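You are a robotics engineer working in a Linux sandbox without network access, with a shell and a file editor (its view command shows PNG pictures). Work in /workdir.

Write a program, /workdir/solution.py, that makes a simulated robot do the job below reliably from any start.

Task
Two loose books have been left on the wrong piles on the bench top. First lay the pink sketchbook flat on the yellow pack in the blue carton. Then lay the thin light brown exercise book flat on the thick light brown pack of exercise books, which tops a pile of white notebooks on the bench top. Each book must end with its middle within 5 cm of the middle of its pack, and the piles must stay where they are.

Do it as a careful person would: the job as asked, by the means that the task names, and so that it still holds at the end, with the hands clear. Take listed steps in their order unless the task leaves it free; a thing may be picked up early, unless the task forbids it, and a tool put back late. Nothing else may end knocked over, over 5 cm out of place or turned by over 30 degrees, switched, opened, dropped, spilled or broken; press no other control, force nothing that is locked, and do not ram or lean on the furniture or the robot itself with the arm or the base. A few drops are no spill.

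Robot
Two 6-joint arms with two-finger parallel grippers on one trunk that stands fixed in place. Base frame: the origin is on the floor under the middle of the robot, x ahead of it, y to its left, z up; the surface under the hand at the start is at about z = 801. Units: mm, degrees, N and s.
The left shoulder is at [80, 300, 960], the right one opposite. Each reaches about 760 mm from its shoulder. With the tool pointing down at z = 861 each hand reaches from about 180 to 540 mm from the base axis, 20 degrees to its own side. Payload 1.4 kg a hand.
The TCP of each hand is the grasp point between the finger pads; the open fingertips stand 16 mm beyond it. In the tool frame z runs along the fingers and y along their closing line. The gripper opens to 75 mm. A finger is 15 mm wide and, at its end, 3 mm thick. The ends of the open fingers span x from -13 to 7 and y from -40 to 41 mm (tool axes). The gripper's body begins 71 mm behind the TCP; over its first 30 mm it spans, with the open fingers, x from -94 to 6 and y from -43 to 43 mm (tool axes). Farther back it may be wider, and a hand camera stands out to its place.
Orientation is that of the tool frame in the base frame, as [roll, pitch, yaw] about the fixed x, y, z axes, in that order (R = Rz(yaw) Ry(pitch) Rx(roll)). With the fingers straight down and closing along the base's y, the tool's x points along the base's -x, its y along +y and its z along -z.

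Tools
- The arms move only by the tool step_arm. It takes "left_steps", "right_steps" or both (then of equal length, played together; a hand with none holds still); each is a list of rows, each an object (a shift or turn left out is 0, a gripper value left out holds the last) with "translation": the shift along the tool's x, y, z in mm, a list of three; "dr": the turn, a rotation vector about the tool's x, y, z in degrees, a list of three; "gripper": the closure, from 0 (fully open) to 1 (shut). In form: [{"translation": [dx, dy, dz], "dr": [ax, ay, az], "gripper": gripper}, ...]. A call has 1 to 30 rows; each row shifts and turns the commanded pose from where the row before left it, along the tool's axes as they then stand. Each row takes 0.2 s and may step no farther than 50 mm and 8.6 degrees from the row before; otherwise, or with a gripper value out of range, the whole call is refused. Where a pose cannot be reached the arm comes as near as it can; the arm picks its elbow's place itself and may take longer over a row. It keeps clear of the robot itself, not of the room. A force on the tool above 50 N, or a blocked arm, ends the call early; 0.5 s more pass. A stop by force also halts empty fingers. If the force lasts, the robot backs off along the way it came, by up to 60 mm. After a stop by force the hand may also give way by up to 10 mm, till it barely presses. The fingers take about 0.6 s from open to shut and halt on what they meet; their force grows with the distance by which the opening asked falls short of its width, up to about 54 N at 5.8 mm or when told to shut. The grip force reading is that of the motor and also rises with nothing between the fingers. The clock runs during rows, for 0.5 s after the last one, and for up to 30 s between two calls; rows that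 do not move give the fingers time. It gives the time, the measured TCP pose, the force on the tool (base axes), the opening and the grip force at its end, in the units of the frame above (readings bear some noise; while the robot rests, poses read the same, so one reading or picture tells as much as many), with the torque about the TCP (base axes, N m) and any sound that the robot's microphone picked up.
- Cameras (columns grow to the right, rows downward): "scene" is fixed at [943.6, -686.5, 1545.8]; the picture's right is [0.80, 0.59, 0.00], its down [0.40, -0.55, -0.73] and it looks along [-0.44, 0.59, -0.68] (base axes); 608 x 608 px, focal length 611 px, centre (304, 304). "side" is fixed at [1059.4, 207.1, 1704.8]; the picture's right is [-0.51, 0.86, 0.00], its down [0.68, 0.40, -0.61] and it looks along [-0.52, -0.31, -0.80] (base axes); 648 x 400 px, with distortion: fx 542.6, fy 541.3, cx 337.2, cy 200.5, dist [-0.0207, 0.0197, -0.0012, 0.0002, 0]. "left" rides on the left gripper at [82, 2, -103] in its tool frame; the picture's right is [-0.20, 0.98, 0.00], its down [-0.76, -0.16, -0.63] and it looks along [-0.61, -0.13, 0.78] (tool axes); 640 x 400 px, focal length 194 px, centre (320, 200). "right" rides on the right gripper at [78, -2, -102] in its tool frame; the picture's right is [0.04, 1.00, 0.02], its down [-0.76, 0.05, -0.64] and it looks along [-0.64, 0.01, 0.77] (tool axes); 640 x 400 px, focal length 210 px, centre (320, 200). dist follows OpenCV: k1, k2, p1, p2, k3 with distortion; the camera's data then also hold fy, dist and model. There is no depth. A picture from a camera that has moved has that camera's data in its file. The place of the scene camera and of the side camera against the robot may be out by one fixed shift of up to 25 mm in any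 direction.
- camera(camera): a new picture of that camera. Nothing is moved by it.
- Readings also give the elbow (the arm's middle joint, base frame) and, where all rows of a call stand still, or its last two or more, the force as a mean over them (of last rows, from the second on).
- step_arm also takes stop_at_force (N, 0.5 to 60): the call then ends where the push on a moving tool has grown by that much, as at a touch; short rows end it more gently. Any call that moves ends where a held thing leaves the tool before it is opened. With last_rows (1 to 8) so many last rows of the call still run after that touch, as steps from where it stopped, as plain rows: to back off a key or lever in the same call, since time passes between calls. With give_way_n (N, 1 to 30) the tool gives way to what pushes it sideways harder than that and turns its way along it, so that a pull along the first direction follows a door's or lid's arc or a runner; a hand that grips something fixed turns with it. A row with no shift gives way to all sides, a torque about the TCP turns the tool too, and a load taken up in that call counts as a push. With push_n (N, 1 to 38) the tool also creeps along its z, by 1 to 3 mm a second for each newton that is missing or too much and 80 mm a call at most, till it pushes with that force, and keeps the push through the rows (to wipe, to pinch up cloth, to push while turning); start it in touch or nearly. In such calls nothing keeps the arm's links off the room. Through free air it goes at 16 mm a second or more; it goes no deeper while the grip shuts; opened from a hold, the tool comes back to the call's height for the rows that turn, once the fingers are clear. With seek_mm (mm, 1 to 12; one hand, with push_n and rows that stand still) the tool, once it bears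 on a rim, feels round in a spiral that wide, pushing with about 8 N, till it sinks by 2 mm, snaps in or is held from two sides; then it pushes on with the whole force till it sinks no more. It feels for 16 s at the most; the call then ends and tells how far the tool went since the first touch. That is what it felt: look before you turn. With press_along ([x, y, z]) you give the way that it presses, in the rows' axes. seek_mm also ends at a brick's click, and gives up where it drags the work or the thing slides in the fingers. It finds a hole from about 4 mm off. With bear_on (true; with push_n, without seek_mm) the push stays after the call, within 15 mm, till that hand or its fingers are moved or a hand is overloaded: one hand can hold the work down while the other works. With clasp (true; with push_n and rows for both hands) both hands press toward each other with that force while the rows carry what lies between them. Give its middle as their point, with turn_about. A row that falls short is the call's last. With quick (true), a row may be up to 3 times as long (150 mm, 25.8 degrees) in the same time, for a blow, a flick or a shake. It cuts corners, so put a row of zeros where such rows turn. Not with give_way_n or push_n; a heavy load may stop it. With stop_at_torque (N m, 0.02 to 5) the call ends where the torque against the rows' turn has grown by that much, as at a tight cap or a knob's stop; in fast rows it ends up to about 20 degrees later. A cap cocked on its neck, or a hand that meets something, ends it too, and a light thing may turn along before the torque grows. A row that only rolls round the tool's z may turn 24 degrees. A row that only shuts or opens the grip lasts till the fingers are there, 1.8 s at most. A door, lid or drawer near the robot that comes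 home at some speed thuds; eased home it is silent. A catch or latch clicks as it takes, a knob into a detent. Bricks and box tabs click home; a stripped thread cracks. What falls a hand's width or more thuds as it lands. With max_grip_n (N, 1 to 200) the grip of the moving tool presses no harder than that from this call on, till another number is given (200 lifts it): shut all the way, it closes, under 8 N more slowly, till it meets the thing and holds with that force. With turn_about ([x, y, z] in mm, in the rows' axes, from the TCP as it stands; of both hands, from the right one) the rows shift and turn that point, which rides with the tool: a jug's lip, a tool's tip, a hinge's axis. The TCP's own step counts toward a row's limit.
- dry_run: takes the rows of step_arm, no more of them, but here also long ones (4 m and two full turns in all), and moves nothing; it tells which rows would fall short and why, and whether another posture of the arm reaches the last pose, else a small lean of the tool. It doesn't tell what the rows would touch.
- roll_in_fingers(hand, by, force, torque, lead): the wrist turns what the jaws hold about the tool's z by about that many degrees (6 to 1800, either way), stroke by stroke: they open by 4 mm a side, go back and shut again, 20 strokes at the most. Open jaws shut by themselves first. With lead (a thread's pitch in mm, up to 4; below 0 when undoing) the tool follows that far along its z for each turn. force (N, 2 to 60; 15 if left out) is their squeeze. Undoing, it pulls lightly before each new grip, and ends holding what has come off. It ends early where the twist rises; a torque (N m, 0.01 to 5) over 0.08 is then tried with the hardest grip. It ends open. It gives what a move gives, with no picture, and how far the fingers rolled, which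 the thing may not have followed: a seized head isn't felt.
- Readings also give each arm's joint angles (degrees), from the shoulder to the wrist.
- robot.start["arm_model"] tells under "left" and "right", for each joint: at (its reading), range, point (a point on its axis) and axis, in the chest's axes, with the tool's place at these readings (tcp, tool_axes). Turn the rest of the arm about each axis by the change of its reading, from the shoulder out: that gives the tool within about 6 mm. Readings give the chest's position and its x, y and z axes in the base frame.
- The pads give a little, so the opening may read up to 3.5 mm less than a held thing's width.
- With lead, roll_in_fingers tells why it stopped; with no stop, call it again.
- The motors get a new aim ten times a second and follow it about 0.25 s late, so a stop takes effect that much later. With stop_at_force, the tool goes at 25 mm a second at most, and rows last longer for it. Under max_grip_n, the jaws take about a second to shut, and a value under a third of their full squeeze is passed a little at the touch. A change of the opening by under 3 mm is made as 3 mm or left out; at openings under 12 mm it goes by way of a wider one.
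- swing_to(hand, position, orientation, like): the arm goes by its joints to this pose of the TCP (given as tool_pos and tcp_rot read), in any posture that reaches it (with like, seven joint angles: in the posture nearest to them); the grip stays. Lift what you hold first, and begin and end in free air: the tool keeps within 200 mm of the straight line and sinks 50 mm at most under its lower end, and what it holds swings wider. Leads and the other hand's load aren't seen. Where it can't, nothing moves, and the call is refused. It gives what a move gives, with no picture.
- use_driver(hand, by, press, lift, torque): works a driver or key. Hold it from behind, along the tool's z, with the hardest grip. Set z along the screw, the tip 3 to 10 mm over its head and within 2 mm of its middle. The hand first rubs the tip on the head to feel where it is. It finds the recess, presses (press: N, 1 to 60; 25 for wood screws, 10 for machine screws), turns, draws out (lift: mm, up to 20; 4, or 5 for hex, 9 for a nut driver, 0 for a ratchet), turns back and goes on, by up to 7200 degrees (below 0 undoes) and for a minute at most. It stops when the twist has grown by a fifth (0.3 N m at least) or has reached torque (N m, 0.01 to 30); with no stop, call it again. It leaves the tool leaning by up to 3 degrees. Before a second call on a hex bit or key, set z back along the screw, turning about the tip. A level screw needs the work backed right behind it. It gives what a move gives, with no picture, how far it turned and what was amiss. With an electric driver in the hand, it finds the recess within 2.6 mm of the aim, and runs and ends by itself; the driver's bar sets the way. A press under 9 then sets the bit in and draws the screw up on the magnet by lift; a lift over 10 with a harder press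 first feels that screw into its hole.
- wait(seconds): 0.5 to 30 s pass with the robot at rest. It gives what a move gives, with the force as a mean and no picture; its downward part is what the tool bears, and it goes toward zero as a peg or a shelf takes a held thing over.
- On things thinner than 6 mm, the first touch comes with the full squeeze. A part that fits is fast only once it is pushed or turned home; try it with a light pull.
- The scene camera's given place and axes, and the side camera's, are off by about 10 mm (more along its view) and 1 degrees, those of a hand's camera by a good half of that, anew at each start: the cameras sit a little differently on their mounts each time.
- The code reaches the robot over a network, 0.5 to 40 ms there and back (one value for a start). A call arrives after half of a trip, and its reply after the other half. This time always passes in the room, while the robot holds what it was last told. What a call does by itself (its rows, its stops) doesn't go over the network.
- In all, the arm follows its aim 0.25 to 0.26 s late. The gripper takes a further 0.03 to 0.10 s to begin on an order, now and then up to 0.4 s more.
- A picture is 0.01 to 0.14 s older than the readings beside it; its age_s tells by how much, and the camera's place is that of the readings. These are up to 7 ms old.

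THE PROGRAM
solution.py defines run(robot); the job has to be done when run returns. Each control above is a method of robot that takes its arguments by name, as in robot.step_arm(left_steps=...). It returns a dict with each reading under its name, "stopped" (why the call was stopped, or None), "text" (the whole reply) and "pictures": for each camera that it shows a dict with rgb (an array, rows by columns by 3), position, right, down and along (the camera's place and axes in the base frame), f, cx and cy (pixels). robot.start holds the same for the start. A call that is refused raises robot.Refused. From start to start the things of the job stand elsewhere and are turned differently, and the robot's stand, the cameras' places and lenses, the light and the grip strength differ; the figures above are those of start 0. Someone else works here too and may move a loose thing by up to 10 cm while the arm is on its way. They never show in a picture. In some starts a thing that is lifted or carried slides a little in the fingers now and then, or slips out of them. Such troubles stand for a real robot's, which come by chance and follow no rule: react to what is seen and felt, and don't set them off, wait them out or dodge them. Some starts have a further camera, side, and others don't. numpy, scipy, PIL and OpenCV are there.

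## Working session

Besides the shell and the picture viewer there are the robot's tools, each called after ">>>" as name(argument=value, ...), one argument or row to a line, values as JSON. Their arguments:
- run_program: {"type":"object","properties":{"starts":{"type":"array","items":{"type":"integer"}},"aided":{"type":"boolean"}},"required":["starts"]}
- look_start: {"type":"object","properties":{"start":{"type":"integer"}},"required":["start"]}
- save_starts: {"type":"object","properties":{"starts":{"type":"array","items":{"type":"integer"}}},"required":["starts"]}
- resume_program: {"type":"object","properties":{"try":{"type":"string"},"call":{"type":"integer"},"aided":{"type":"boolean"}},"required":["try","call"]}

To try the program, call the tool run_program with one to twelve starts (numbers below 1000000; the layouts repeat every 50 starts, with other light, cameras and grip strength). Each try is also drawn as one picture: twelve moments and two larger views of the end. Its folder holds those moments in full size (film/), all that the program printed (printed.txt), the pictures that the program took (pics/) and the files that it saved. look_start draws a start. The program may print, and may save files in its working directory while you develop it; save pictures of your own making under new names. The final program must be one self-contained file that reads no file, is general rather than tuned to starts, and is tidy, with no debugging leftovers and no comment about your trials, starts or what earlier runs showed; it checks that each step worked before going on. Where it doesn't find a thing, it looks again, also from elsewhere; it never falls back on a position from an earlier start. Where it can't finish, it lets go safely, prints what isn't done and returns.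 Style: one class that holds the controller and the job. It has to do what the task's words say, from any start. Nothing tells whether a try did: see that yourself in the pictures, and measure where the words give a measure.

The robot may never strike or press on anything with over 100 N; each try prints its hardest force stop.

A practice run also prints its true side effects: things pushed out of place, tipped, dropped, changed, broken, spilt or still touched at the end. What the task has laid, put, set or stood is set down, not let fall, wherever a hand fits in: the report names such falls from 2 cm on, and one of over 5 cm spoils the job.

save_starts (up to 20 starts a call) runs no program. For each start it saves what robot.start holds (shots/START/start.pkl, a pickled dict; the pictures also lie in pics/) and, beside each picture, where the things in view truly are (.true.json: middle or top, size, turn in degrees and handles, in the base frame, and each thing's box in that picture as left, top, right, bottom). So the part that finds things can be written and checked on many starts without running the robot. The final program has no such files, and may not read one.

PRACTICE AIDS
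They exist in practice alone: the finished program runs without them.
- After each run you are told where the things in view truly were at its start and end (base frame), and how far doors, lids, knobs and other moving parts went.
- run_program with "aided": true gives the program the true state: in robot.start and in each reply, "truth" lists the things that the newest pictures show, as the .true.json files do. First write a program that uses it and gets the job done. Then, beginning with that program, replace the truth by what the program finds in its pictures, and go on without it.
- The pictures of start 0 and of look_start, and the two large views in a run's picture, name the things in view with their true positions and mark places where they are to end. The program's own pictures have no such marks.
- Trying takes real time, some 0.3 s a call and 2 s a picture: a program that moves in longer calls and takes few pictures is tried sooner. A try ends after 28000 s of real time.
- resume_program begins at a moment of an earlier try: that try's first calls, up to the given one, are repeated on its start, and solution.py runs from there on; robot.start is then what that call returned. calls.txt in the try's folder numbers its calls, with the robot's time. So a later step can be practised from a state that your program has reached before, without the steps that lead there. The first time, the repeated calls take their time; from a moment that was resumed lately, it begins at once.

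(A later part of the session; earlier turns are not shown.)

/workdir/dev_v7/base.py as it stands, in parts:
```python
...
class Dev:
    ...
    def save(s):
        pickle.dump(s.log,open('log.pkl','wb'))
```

>>> run_program(
  starts=[40,41,42,43,44,45,46,47,48,49],
)

```text
start 40: the program ran to its end; ended at 89 s after 65 calls; force stops 0; side effects: none; picture: runs/029_start40/film.png
truly, at the start (base frame, mm): sketchbook middle [648.0, -31.0, 909.0], turned -35.0 degrees; small notebook pack of five middle [583.0, 258.0, 927.0], turned -94.0 degrees; exercise book middle [615.0, -282.0, 897.0], turned -92.0 degrees; exercise book pack of six middle [667.0, 11.0, 885.0], turned -35.0 degrees; small notebook pack of five middle [660.0, -284.0, 880.0], turned -92.0 degrees; small notebook pack of five middle [570.0, 261.0, 817.0], turned 88.0 degrees; display carton middle [573.0, 265.0, 848.0], turned -92.0 degrees; small notebook pack of five middle [583.0, 258.0, 893.0], turned -96.0 degrees; small notebook pack of five middle [586.0, 258.0, 855.0], turned -95.0 degrees; notebook pack of five middle [680.0, -285.0, 847.0], turned -92.0 degrees; notebook pack of five middle [680.0, -285.0, 812.0], turned -92.0 degrees; bench basket pull handle middle [659.0, 457.0, 1020.0], turned to -0.0 degrees (shut 0.0, open 140.0); notebook pack of five middle [687.0, -3.0, 847.0], turned 0.0 degrees; notebook pack of five middle [687.0, -3.0, 812.0], turned 0.0 degrees; rubber stamp middle [715.0, -587.0, 834.0], turned -133.0 degrees
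truly, at the end (base frame, mm): sketchbook middle [584.0, 256.0, 947.0], turned 25.0 degrees; small notebook pack of five middle [583.0, 258.0, 927.0], turned -94.0 degrees; exercise book middle [639.0, 16.0, 907.0], turned -92.0 degrees; exercise book pack of six middle [667.0, 11.0, 885.0], turned -35.0 degrees
truly, parts that move: bench basket pull handle turns from 0 (shut) to 140 (open) degrees: -0 at the start, -0 to -0 on the way, -0 at the end; bench basket front handle turns from 0 (shut) to 92 (open) degrees: -0 at the start, -0 to -0 on the way, -0 at the end
The sketchbook lies flat on the yellow pack, 3 mm from its middle.
The exercise book lies flat on the brown pack, 28 mm from its middle.

start 41: the program ran to its end; ended at 93 s after 70 calls; force stops 0; side effects: none; picture: runs/029_start41/film.png
truly, at the start (base frame, mm): sketchbook middle [525.0, -76.0, 918.0], turned -21.0 degrees; small notebook pack of five middle [421.0, 231.0, 937.0], turned -82.0 degrees; exercise book middle [495.0, -316.0, 907.0], turned -88.0 degrees; exercise book pack of six middle [533.0, -30.0, 894.0], turned -21.0 degrees; small notebook pack of five middle [421.0, 231.0, 903.0], turned -83.0 degrees; small notebook pack of five middle [424.0, 232.0, 865.0], turned -82.0 degrees; display carton middle [414.0, 227.0, 856.0], turned -88.0 degrees; small notebook pack of five middle [418.0, 228.0, 827.0], turned 98.0 degrees; small notebook pack of five middle [540.0, -314.0, 889.0], turned -88.0 degrees; bench basket pull handle middle [487.0, 424.0, 1030.0], turned to -0.0 degrees (shut 0.0, open 140.0); notebook pack of five middle [560.0, -314.0, 856.0], turned -88.0 degrees; notebook pack of five middle [560.0, -314.0, 821.0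], turned -88.0 degrees; bench basket front left wheel middle [595.0, 279.0, 835.0], turned to 0.0 degrees (shut 0.0, open 360.0); rubber stamp middle [533.0, -567.0, 843.0], turned -38.0 degrees; notebook pack of five middle [562.0, -36.0, 856.0], turned 0.0 degrees; notebook pack of five middle [562.0, -36.0, 821.0], turned 0.0 degrees
truly, at the end (base frame, mm): sketchbook middle [424.0, 221.0, 956.0], turned 29.0 degrees; small notebook pack of five middle [421.0, 231.0, 936.0], turned -82.0 degrees; exercise book middle [514.0, -18.0, 917.0], turned -99.0 degrees; exercise book pack of six middle [533.0, -30.0, 894.0], turned -21.0 degrees; bench basket pull handle middle [487.0, 424.0, 1030.0], turned to -0.0 degrees (shut 0.0, open 140.0); small notebook pack of five middle [421.0, 231.0, 902.0], turned -83.0 degrees; small notebook pack of five middle [424.0, 232.0, 864.0], turned -82.0 degrees; display carton middle [414.0, 227.0, 856.0], turned -88.0 degrees; small notebook pack of five middle [418.0, 228.0, 827.0], turned 98.0 degrees; bench basket front handle middle [588.0, 427.0, 1166.0], turned to -0.0 degrees (shut 0.0, open 92.0); small notebook pack of five middle [540.0, -314.0, 889.0], turned -88.0 degrees
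truly, parts that move: bench basket pull handle turns from 0 (shut) to 140 (open) degrees: -0 at the start, -0 to -0 on the way, -0 at the end; bench basket front left wheel turns from 0 (shut) to 360 (open) degrees: 0 at the start, 0 to 0 on the way, 0 at the end; bench basket front handle turns from 0 (shut) to 92 (open) degrees: -0 at the start, -0 to -0 on the way, -0 at the end
The sketchbook lies flat on the yellow pack, 10 mm from its middle.
The exercise book lies flat on the brown pack, 21 mm from its middle.

start 42: the program ran to its end; ended at 126 s after 85 calls; force stops 0; side effects: none; picture: runs/029_start42/film.png
truly, at the start (base frame, mm): sketchbook middle [711.0, 22.0, 916.0], turned 69.0 degrees; small notebook pack of five middle [604.0, 291.0, 935.0], turned -86.0 degrees; exercise book middle [651.0, -255.0, 905.0], turned -92.0 degrees; exercise book pack of six middle [665.0, 30.0, 892.0], turned 69.0 degrees; small notebook pack of five middle [604.0, 291.0, 901.0], turned -87.0 degrees; small notebook pack of five middle [696.0, -256.0, 887.0], turned -92.0 degrees; small notebook pack of five middle [607.0, 291.0, 863.0], turned -86.0 degrees; display carton middle [604.0, 292.0, 854.0], turned -92.0 degrees; small notebook pack of five middle [608.0, 297.0, 825.0], turned 94.0 degrees; notebook pack of five middle [716.0, -257.0, 854.0], turned -92.0 degrees; notebook pack of five middle [716.0, -257.0, 819.0], turned -92.0 degrees; rubber stamp middle [725.0, -491.0, 841.0], turned -149.0 degrees; bench basket pull handle middle [688.0, 484.0, 1028.0], turned to -0.0 degrees (shut 0.0, open 140.0)
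truly, at the end (base frame, mm): sketchbook middle [595.0, 274.0, 954.0], turned 127.0 degrees; small notebook pack of five middle [604.0, 291.0, 934.0], turned -86.0 degrees; exercise book middle [658.0, 16.0, 915.0], turned -31.0 degrees; exercise book pack of six middle [665.0, 30.0, 892.0], turned 69.0 degrees
truly, parts that move: bench basket pull handle turns from 0 (shut) to 140 (open) degrees: -0 at the start, -0 to -0 on the way, -0 at the end; bench basket front handle turns from 0 (shut) to 92 (open) degrees: -0 at the start, -0 to -0 on the way, -0 at the end
The sketchbook lies flat on the yellow pack, 17 mm from its middle.
The exercise book lies flat on the brown pack, 15 mm from its middle.

start 43: the program ran to its end; ended at 94 s after 64 calls; force stops 0; side effects: none; picture: runs/029_start43/film.png
truly, at the start (base frame, mm): sketchbook middle [698.0, -108.0, 913.0], turned 177.0 degrees; small notebook pack of five middle [632.0, 141.0, 931.0], turned -101.0 degrees; exercise book middle [634.0, -411.0, 901.0], turned -97.0 degrees; exercise book pack of six middle [704.0, -153.0, 888.0], turned 177.0 degrees; small notebook pack of five middle [632.0, 141.0, 897.0], turned -102.0 degrees; small notebook pack of five middle [635.0, 140.0, 859.0], turned -101.0 degrees; small notebook pack of five middle [629.0, 139.0, 821.0], turned 80.0 degrees; display carton middle [633.0, 138.0, 849.0], turned -97.0 degrees; small notebook pack of five middle [678.0, -416.0, 883.0], turned -97.0 degrees; notebook pack of five middle [698.0, -419.0, 851.0], turned -97.0 degrees; notebook pack of five middle [698.0, -419.0, 816.0], turned -97.0 degrees; bench basket pull handle middle [733.0, 323.0, 1024.0], turned to -0.0 degrees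 (shut 0.0, open 140.0); notebook pack of five middle [731.0, -142.0, 851.0], turned -9.0 degrees; notebook pack of five middle [731.0, -140.0, 816.0], turned -7.0 degrees; bench basket front left wheel middle [820.0, 163.0, 829.0], turned to 0.0 degrees (shut 0.0, open 360.0); rubber stamp middle [588.0, -701.0, 837.0], turned -60.0 degrees
truly, at the end (base frame, mm): sketchbook middle [612.0, 142.0, 950.0], turned -143.0 degrees; small notebook pack of five middle [632.0, 141.0, 931.0], turned -101.0 degrees; exercise book middle [684.0, -153.0, 911.0], turned -97.0 degrees; exercise book pack of six middle [704.0, -153.0, 888.0], turned 177.0 degrees
truly, parts that move: bench basket pull handle turns from 0 (shut) to 140 (open) degrees: -0 at the start, -0 to -0 on the way, -0 at the end; bench basket front left wheel turns from 0 (shut) to 360 (open) degrees: 0 at the start, 0 to 0 on the way, 0 at the end; bench basket front handle turns from 0 (shut) to 92 (open) degrees: -0 at the start, -0 to -0 on the way, -0 at the end
The sketchbook lies flat on the yellow pack, 18 mm from its middle.
The exercise book lies flat on the brown pack, 20 mm from its middle.

start 44: the program ran to its end; ended at 106 s after 72 calls; force stops 0; side effects: none; picture: runs/029_start44/film.png
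truly, at the start (base frame, mm): sketchbook middle [622.0, 197.0, 909.0], turned -75.0 degrees; small notebook pack of five middle [535.0, 463.0, 927.0], turned -85.0 degrees; exercise book middle [634.0, -72.0, 897.0], turned -87.0 degrees; exercise book pack of six middle [663.0, 217.0, 884.0], turned -75.0 degrees; small notebook pack of five middle [535.0, 463.0, 893.0], turned -86.0 degrees; small notebook pack of five middle [538.0, 463.0, 855.0], turned -85.0 degrees; display carton middle [536.0, 468.0, 846.0], turned -87.0 degrees; small notebook pack of five middle [532.0, 477.0, 817.0], turned 95.0 degrees; rubber stamp middle [639.0, -353.0, 833.0], turned -62.0 degrees; notebook pack of five middle [682.0, 212.0, 847.0], turned -11.0 degrees; notebook pack of five middle [682.0, 212.0, 812.0], turned -11.0 degrees; small notebook pack of five middle [679.0, -69.0, 879.0], turned -87.0 degrees; notebook pack of five middle [699.0, -68.0, 847.0], turned -87.0 degrees; marker pen middle [769.0, -271.0, 803.0], turned -69.0 degrees; notebook pack of five middle [699.0, -68.0, 812.0], turned -87.0 degrees; bench basket front left wheel middle [715.0, 526.0, 825.0], turned to 0.0 degrees (shut 0.0, open 360.0)
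truly, at the end (base frame, mm): sketchbook middle [506.0, 462.0, 946.0], turned -64.0 degrees; small notebook pack of five middle [535.0, 463.0, 927.0], turned -85.0 degrees; exercise book middle [676.0, 188.0, 906.0], turned -36.0 degrees; exercise book pack of six middle [663.0, 217.0, 884.0], turned -75.0 degrees; small notebook pack of five middle [535.0, 463.0, 893.0], turned -86.0 degrees; small notebook pack of five middle [538.0, 463.0, 855.0], turned -85.0 degrees
truly, parts that move: bench basket front left wheel turns from 0 (shut) to 360 (open) degrees: 0 at the start, 0 to 0 on the way, 0 at the end; bench basket pull handle turns from 0 (shut) to 140 (open) degrees: -0 at the start, -0 to -0 on the way, -0 at the end; bench basket front handle turns from 0 (shut) to 92 (open) degrees: -0 at the start, -0 to -0 on the way, -0 at the end
The sketchbook lies flat on the yellow pack, 27 mm from its middle.
The exercise book lies flat on the brown pack, 33 mm from its middle.

start 45: the program ran to its end; ended at 124 s after 85 calls; force stops 0; side effects: none; picture: runs/029_start45/film.png
truly, at the start (base frame, mm): sketchbook middle [730.0, 82.0, 919.0], turned 64.0 degrees; small notebook pack of five middle [655.0, 359.0, 937.0], turned -95.0 degrees; exercise book middle [668.0, -200.0, 907.0], turned -95.0 degrees; exercise book pack of six middle [686.0, 94.0, 895.0], turned 64.0 degrees; display carton middle [653.0, 349.0, 858.0], turned -95.0 degrees; small notebook pack of five middle [655.0, 359.0, 903.0], turned -96.0 degrees; small notebook pack of five middle [658.0, 359.0, 865.0], turned -95.0 degrees; small notebook pack of five middle [713.0, -204.0, 890.0], turned -95.0 degrees; notebook pack of five middle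 [733.0, -206.0, 857.0], turned -95.0 degrees; rubber stamp middle [702.0, -465.0, 844.0], turned -83.0 degrees; notebook pack of five middle [733.0, -206.0, 822.0], turned -95.0 degrees; notebook pack of five middle [753.0, 79.0, 857.0], turned -13.0 degrees; notebook pack of five middle [753.0, 79.0, 822.0], turned -13.0 degrees; bench basket pull handle middle [748.0, 536.0, 1030.0], turned to -0.0 degrees (shut 0.0, open 140.0)
truly, at the end (base frame, mm): sketchbook middle [653.0, 338.0, 957.0], turned 97.0 degrees; small notebook pack of five middle [655.0, 359.0, 937.0], turned -95.0 degrees; exercise book middle [678.0, 83.0, 917.0], turned -45.0 degrees; exercise book pack of six middle [686.0, 94.0, 895.0], turned 64.0 degrees
truly, parts that move: bench basket pull handle turns from 0 (shut) to 140 (open) degrees: -0 at the start, -0 to -0 on the way, -0 at the end; bench basket front left wheel turns from 0 (shut) to 360 (open) degrees: 0 at the start, 0 to 0 on the way, 0 at the end; bench basket front handle turns from 0 (shut) to 92 (open) degrees: -0 at the start, -0 to -0 on the way, -0 at the end
The sketchbook lies flat on the yellow pack, 21 mm from its middle.
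The exercise book lies flat on the brown pack, 12 mm from its middle.

start 46: the program ran to its end; ended at 90 s after 65 calls; force stops 0; side effects: none; picture: runs/029_start46/film.png
truly, at the start (base frame, mm): sketchbook middle [603.0, -128.0, 916.0], turned -93.0 degrees; small notebook pack of five middle [570.0, 162.0, 934.0], turned -98.0 degrees; exercise book middle [578.0, -397.0, 904.0], turned -97.0 degrees; exercise book pack of six middle [649.0, -122.0, 891.0], turned -93.0 degrees; small notebook pack of five middle [622.0, -402.0, 886.0], turned -97.0 degrees; notebook pack of five middle [642.0, -404.0, 854.0], turned -97.0 degrees; notebook pack of five middle [642.0, -404.0, 819.0], turned -97.0 degrees; small notebook pack of five middle [570.0, 162.0, 900.0], turned -99.0 degrees; small notebook pack of five middle [573.0, 162.0, 862.0], turned -98.0 degrees; small notebook pack of five middle [573.0, 166.0, 824.0], turned 85.0 degrees; display carton middle [576.0, 152.0, 855.0], turned -97.0 degrees; notebook pack of five middle [674.0, -138.0, 854.0], turned -13.0 degrees; notebook pack of five middle [674.0, -138.0, 819.0], turned -13.0 degrees; bench basket pull handle middle [675.0, 337.0, 1027.0], turned to -0.0 degrees (shut 0.0, open 140.0); marker pen middle [669.0, -647.0, 810.0], turned -31.0 degrees
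truly, at the end (base frame, mm): sketchbook middle [570.0, 148.0, 954.0], turned -44.0 degrees; small notebook pack of five middle [570.0, 162.0, 934.0], turned -98.0 degrees; exercise book middle [651.0, -146.0, 914.0], turned -47.0 degrees; exercise book pack of six middle [649.0, -122.0, 891.0], turned -93.0 degrees
truly, parts that move: bench basket pull handle turns from 0 (shut) to 140 (open) degrees: -0 at the start, -0 to -0 on the way, -0 at the end; bench basket front handle turns from 0 (shut) to 92 (open) degrees: -0 at the start, -0 to -0 on the way, -0 at the end; bench basket front left wheel turns from 0 (shut) to 360 (open) degrees: 0 at the start, 0 to 0 on the way, 0 at the end; scanner power switch turns from -9 (shut) to 9 (open) degrees: 9 at the start, 9 to 9 on the way, 9 at the end
The sketchbook lies flat on the yellow pack, 14 mm from its middle.
The exercise book lies flat on the brown pack, 25 mm from its middle.

start 47: the program ran to its end; ended at 94 s after 66 calls; force stops 0; side effects: none; picture: runs/029_start47/film.png
truly, at the start (base frame, mm): sketchbook middle [653.0, -103.0, 917.0], turned -91.0 degrees; small notebook pack of five middle [624.0, 173.0, 935.0], turned -93.0 degrees; exercise book middle [658.0, -367.0, 905.0], turned -93.0 degrees; exercise book pack of six middle [698.0, -95.0, 892.0], turned -91.0 degrees; display carton middle [617.0, 181.0, 855.0], turned -93.0 degrees; small notebook pack of five middle [624.0, 173.0, 901.0], turned -95.0 degrees; small notebook pack of five middle [627.0, 173.0, 863.0], turned -94.0 degrees; small notebook pack of five middle [625.0, 181.0, 825.0], turned 82.0 degrees; small notebook pack of five middle [703.0, -369.0, 887.0], turned -93.0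 degrees; notebook pack of five middle [723.0, -370.0, 855.0], turned -93.0 degrees; notebook pack of five middle [723.0, -370.0, 820.0], turned -93.0 degrees; bench basket pull handle middle [703.0, 372.0, 1028.0], turned to -0.0 degrees (shut 0.0, open 140.0); notebook pack of five middle [731.0, -97.0, 855.0], turned -8.0 degrees; notebook pack of five middle [730.0, -99.0, 820.0], turned -7.0 degrees; bench basket front left wheel middle [801.0, 220.0, 833.0], turned to 0.0 degrees (shut 0.0, open 360.0)
truly, at the end (base frame, mm): sketchbook middle [623.0, 150.0, 954.0], turned -50.0 degrees; small notebook pack of five middle [624.0, 173.0, 935.0], turned -93.0 degrees; exercise book middle [702.0, -135.0, 914.0], turned -42.0 degrees; exercise book pack of six middle [698.0, -95.0, 892.0], turned -91.0 degrees
truly, parts that move: bench basket pull handle turns from 0 (shut) to 140 (open) degrees: -0 at the start, -0 to -0 on the way, -0 at the end; bench basket front left wheel turns from 0 (shut) to 360 (open) degrees: 0 at the start, 0 to 0 on the way, 0 at the end; bench basket front handle turns from 0 (shut) to 92 (open) degrees: -0 at the start, -0 to -0 on the way, -0 at the end
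The sketchbook lies flat on the yellow pack, 22 mm from its middle.
The exercise book lies flat on the brown pack, 40 mm from its middle.

start 48: the program ran to its end; ended at 94 s after 72 calls; force stops 0; side effects: none; picture: runs/029_start48/film.png
truly, at the start (base frame, mm): sketchbook middle [643.0, 46.0, 912.0], turned -112.0 degrees; small notebook pack of five middle [569.0, 294.0, 930.0], turned 91.0 degrees; exercise book middle [652.0, -240.0, 901.0], turned -88.0 degrees; exercise book pack of six middle [688.0, 38.0, 888.0], turned -112.0 degrees; small notebook pack of five middle [566.0, 294.0, 858.0], turned 91.0 degrees; small notebook pack of five middle [569.0, 294.0, 896.0], turned 89.0 degrees; small notebook pack of five middle [565.0, 294.0, 820.0], turned -89.0 degrees; display carton middle [568.0, 302.0, 849.0], turned -88.0 degrees; small notebook pack of five middle [697.0, -238.0, 883.0], turned -88.0 degrees; notebook pack of five middle [717.0, -238.0, 850.0], turned -88.0 degrees; notebook pack of five middle [717.0, -238.0, 815.0], turned -88.0 degrees; rubber stamp middle [684.0, -486.0, 837.0], turned -104.0 degrees; bench basket pull handle middle [638.0, 500.0, 1023.0], turned to -0.0 degrees (shut 0.0, open 140.0); bench basket front left wheel middle [748.0, 356.0, 829.0], turned to 0.0 degrees (shut 0.0, open 360.0)
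truly, at the end (base frame, mm): sketchbook middle [544.0, 299.0, 950.0], turned -111.0 degrees; small notebook pack of five middle [569.0, 294.0, 930.0], turned 91.0 degrees; exercise book middle [683.0, 19.0, 911.0], turned -37.0 degrees; exercise book pack of six middle [688.0, 38.0, 888.0], turned -112.0 degrees
truly, parts that move: bench basket pull handle turns from 0 (shut) to 140 (open) degrees: -0 at the start, -0 to -0 on the way, -0 at the end; bench basket front left wheel turns from 0 (shut) to 360 (open) degrees: 0 at the start, 0 to 0 on the way, 0 at the end; bench basket front handle turns from 0 (shut) to 92 (open) degrees: -0 at the start, -0 to -0 on the way, -0 at the end
The sketchbook lies flat on the yellow pack, 27 mm from its middle.
The exercise book lies flat on the brown pack, 20 mm from its middle.

start 49: the program ran to its end; ended at 130 s after 86 calls; force stops 0; side effects: none; picture: runs/029_start49/film.png
truly, at the start (base frame, mm): sketchbook middle [613.0, -87.0, 905.0], turned 84.0 degrees; small notebook pack of five middle [509.0, 208.0, 923.0], turned 92.0 degrees; exercise book middle [566.0, -346.0, 893.0], turned -92.0 degrees; exercise book pack of six middle [567.0, -91.0, 880.0], turned 84.0 degrees; small notebook pack of five middle [611.0, -347.0, 875.0], turned -92.0 degrees; small notebook pack of five middle [509.0, 208.0, 889.0], turned 91.0 degrees; small notebook pack of five middle [506.0, 208.0, 851.0], turned 92.0 degrees; notebook pack of five middle [631.0, -348.0, 843.0], turned -92.0 degrees; small notebook pack of five middle [513.0, 206.0, 813.0], turned 91.0 degrees; display carton middle [517.0, 201.0, 843.0], turned -92.0 degrees; notebook pack of five middle [631.0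, -348.0, 808.0], turned -92.0 degrees; notebook pack of five middle [625.0, -63.0, 843.0], turned 18.0 degrees; bench basket pull handle middle [600.0, 394.0, 1016.0], turned to -0.0 degrees (shut 0.0, open 140.0); notebook pack of five middle [625.0, -63.0, 808.0], turned 18.0 degrees; rubber stamp middle [623.0, -599.0, 829.0], turned -147.0 degrees; bench basket front left wheel middle [700.0, 243.0, 821.0], turned to 0.0 degrees (shut 0.0, open 360.0)
truly, at the end (base frame, mm): sketchbook middle [505.0, 196.0, 942.0], turned 127.0 degrees; small notebook pack of five middle [509.0, 208.0, 923.0], turned 92.0 degrees; exercise book middle [566.0, -125.0, 903.0], turned -31.0 degrees; exercise book pack of six middle [567.0, -92.0, 880.0], turned 84.0 degrees; bench basket pull handle middle [600.0, 394.0, 1016.0], turned to -0.0 degrees (shut 0.0, open 140.0)
truly, parts that move: bench basket pull handle turns from 0 (shut) to 140 (open) degrees: -0 at the start, -0 to -0 on the way, -0 at the end; bench basket front left wheel turns from 0 (shut) to 360 (open) degrees: 0 at the start, 0 to 0 on the way, 0 at the end; bench basket front handle turns from 0 (shut) to 92 (open) degrees: -0 at the start, -0 to -0 on the way, -0 at the end
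The sketchbook lies flat on the yellow pack, 15 mm from its middle.
The exercise book lies flat on the brown pack, 33 mm from its middle.
```

```bash
cd /workdir; python3 - <<'E'
import numpy as np,glob
from PIL import Image,ImageDraw
T={40:((584,256,947),(583,258,927),(639,16,907),(667,11,885)),41:((424,221,956),(421,231,936),(514,-18,917),(533,-30,894)),
42:((595,274,954),(604,291,934),(658,16,915),(665,30,892)),43:((612,142,950),(632,141,931),(684,-153,911),(704,-153,888)),
44:((506,462,946),(535,463,927),(676,188,906),(663,217,884)),45:((653,338,957),(655,359,937),(678,83,917),(686,94,895)),
46:((570,148,954),(570,162,934),(651,-146,914),(649,-122,891)),47:((623,150,954),(624,173,935),(702,-135,914),(698,-95,892)),
48:((544,299,950),(569,294,930),(683,19,911),(688,38,888)),49:((505,196,942),(509,208,923),(566,-125,903),(567,-92,880))}
M=Image.new('RGB',(400*5,800))
for k,(s,v) in enumerate(T.items()):
    v=np.array(v);a,b=v[0]-v[1],v[2]-v[3]
    print(s,'sketchbook',round(np.hypot(*a[:2])),'dz',a[2],'| exercise',round(np.hypot(*b[:2])),'dz',b[2],'3D',round(np.linalg.norm(a)),round(np.linalg.norm(b)))
    im=Image.open(sorted(glob.glob(f'runs/029_start{s}/film/*'))[11]).convert('RGB').resize((400,400));ImageDraw.Draw(im).text((5,5),str(s),fill='red');M.paste(im,(400*(k%5),400*(k//5)))
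M.save('dev/ends.png')
E
ls runs/029_start40/film
```

```text
40 sketchbook 2 dz 20 | exercise 28 dz 22 3D 20 36
41 sketchbook 10 dz 20 | exercise 22 dz 23 3D 23 32
42 sketchbook 19 dz 20 | exercise 16 dz 23 3D 28 28
43 sketchbook 20 dz 19 | exercise 20 dz 23 3D 28 30
44 sketchbook 29 dz 19 | exercise 32 dz 22 3D 35 39
45 sketchbook 21 dz 20 | exercise 14 dz 22 3D 29 26
46 sketchbook 14 dz 20 | exercise 24 dz 23 3D 24 33
47 sketchbook 23 dz 19 | exercise 40 dz 22 3D 30 46
48 sketchbook 25 dz 20 | exercise 20 dz 23 3D 32 30
49 sketchbook 13 dz 19 | exercise 33 dz 23 3D 23 40
00_0s.png
01_14s.png
02_21s.png
03_30s.png
04_32s.png
05_42s.png
06_52s.png
07_60s.png
08_68s.png
09_74s.png
10_86s.png
11_89s.png
```

View /workdir/runs/029_start47/film.png

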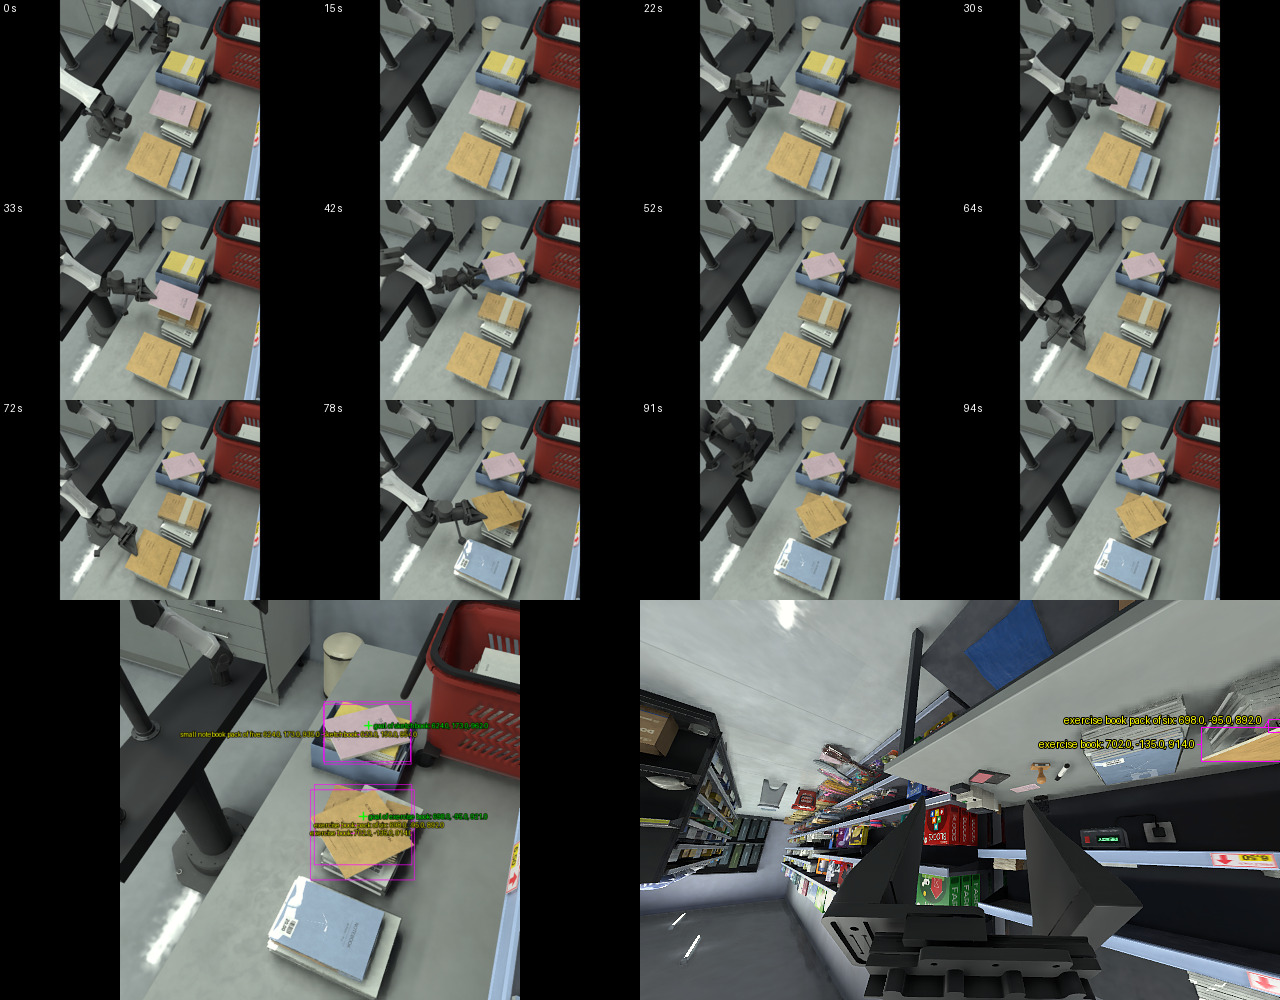

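View /workdir/dev/ends.png

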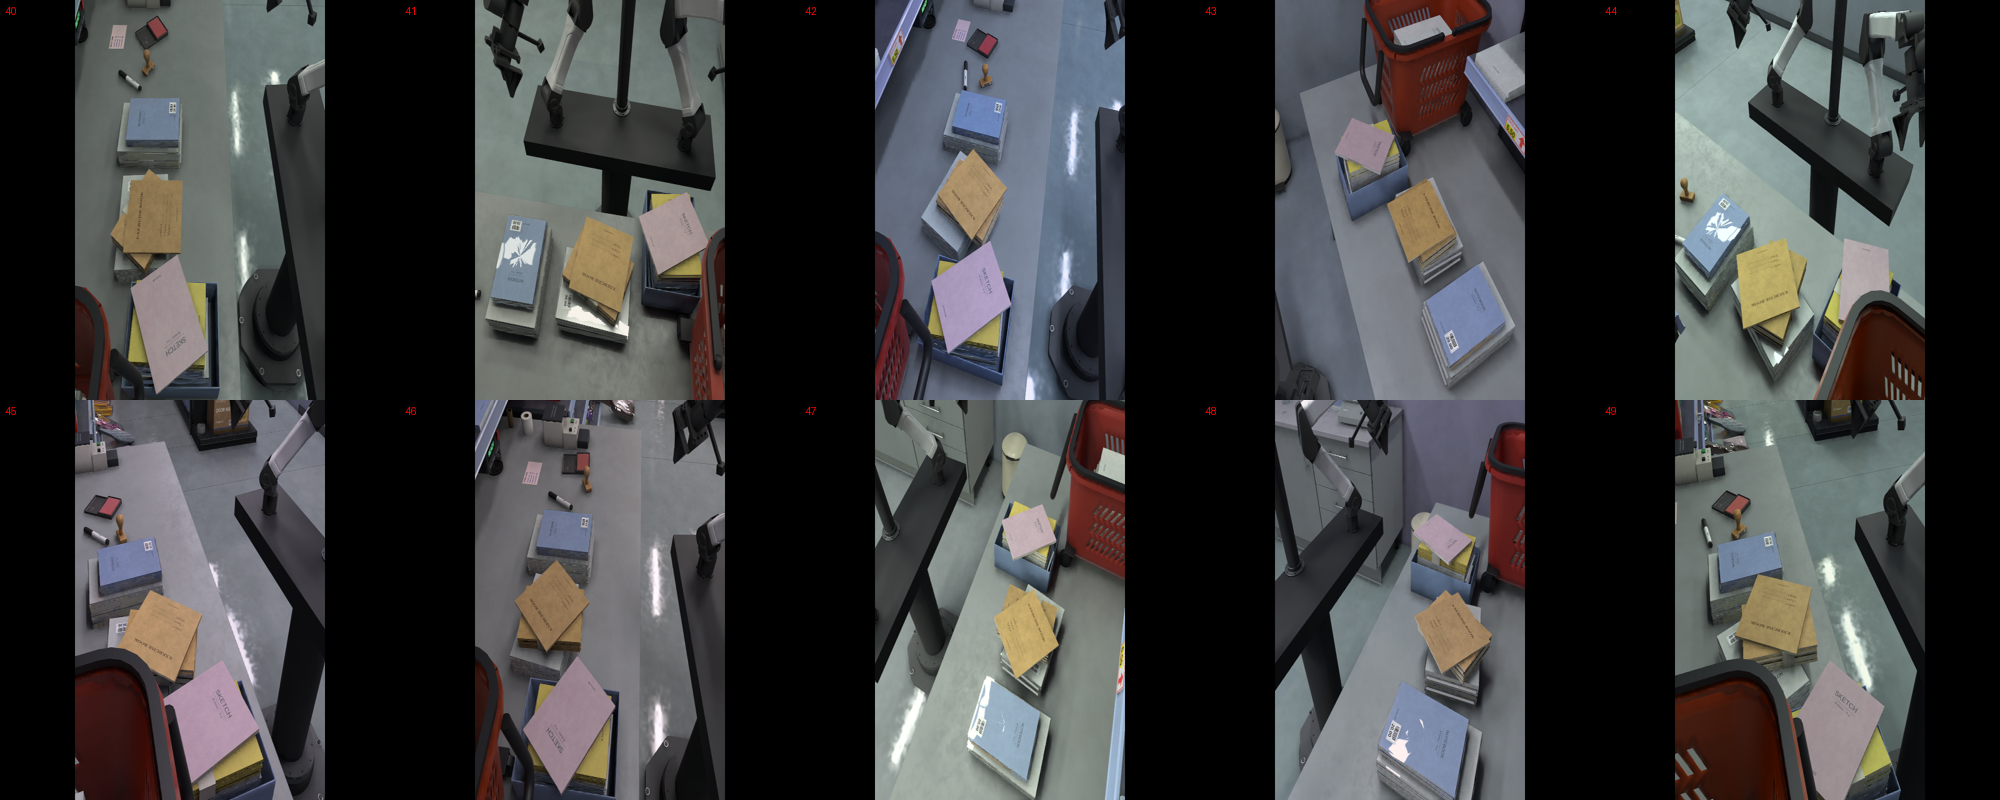

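```bash
cd /workdir && diff <(cat dev_v7/p1_head.py <(echo) dev_v7/p2_see.py dev_v7/p3_move.py dev_v7/p4_plan.py dev_v7/p5_job.py) solution.py && echo "solution.py is the tested clean build"; grep -c "^class " solution.py; grep -E "^(import|from) " solution.py; cat runs/029_*/printed.txt | grep -v "lies flat" | head
```

```text
solution.py is the tested clean build
1
import contextlib
import itertools
import math
import time
from types import SimpleNamespace
import cv2
import numpy as np
from scipy.spatial.transform import Rotation
```

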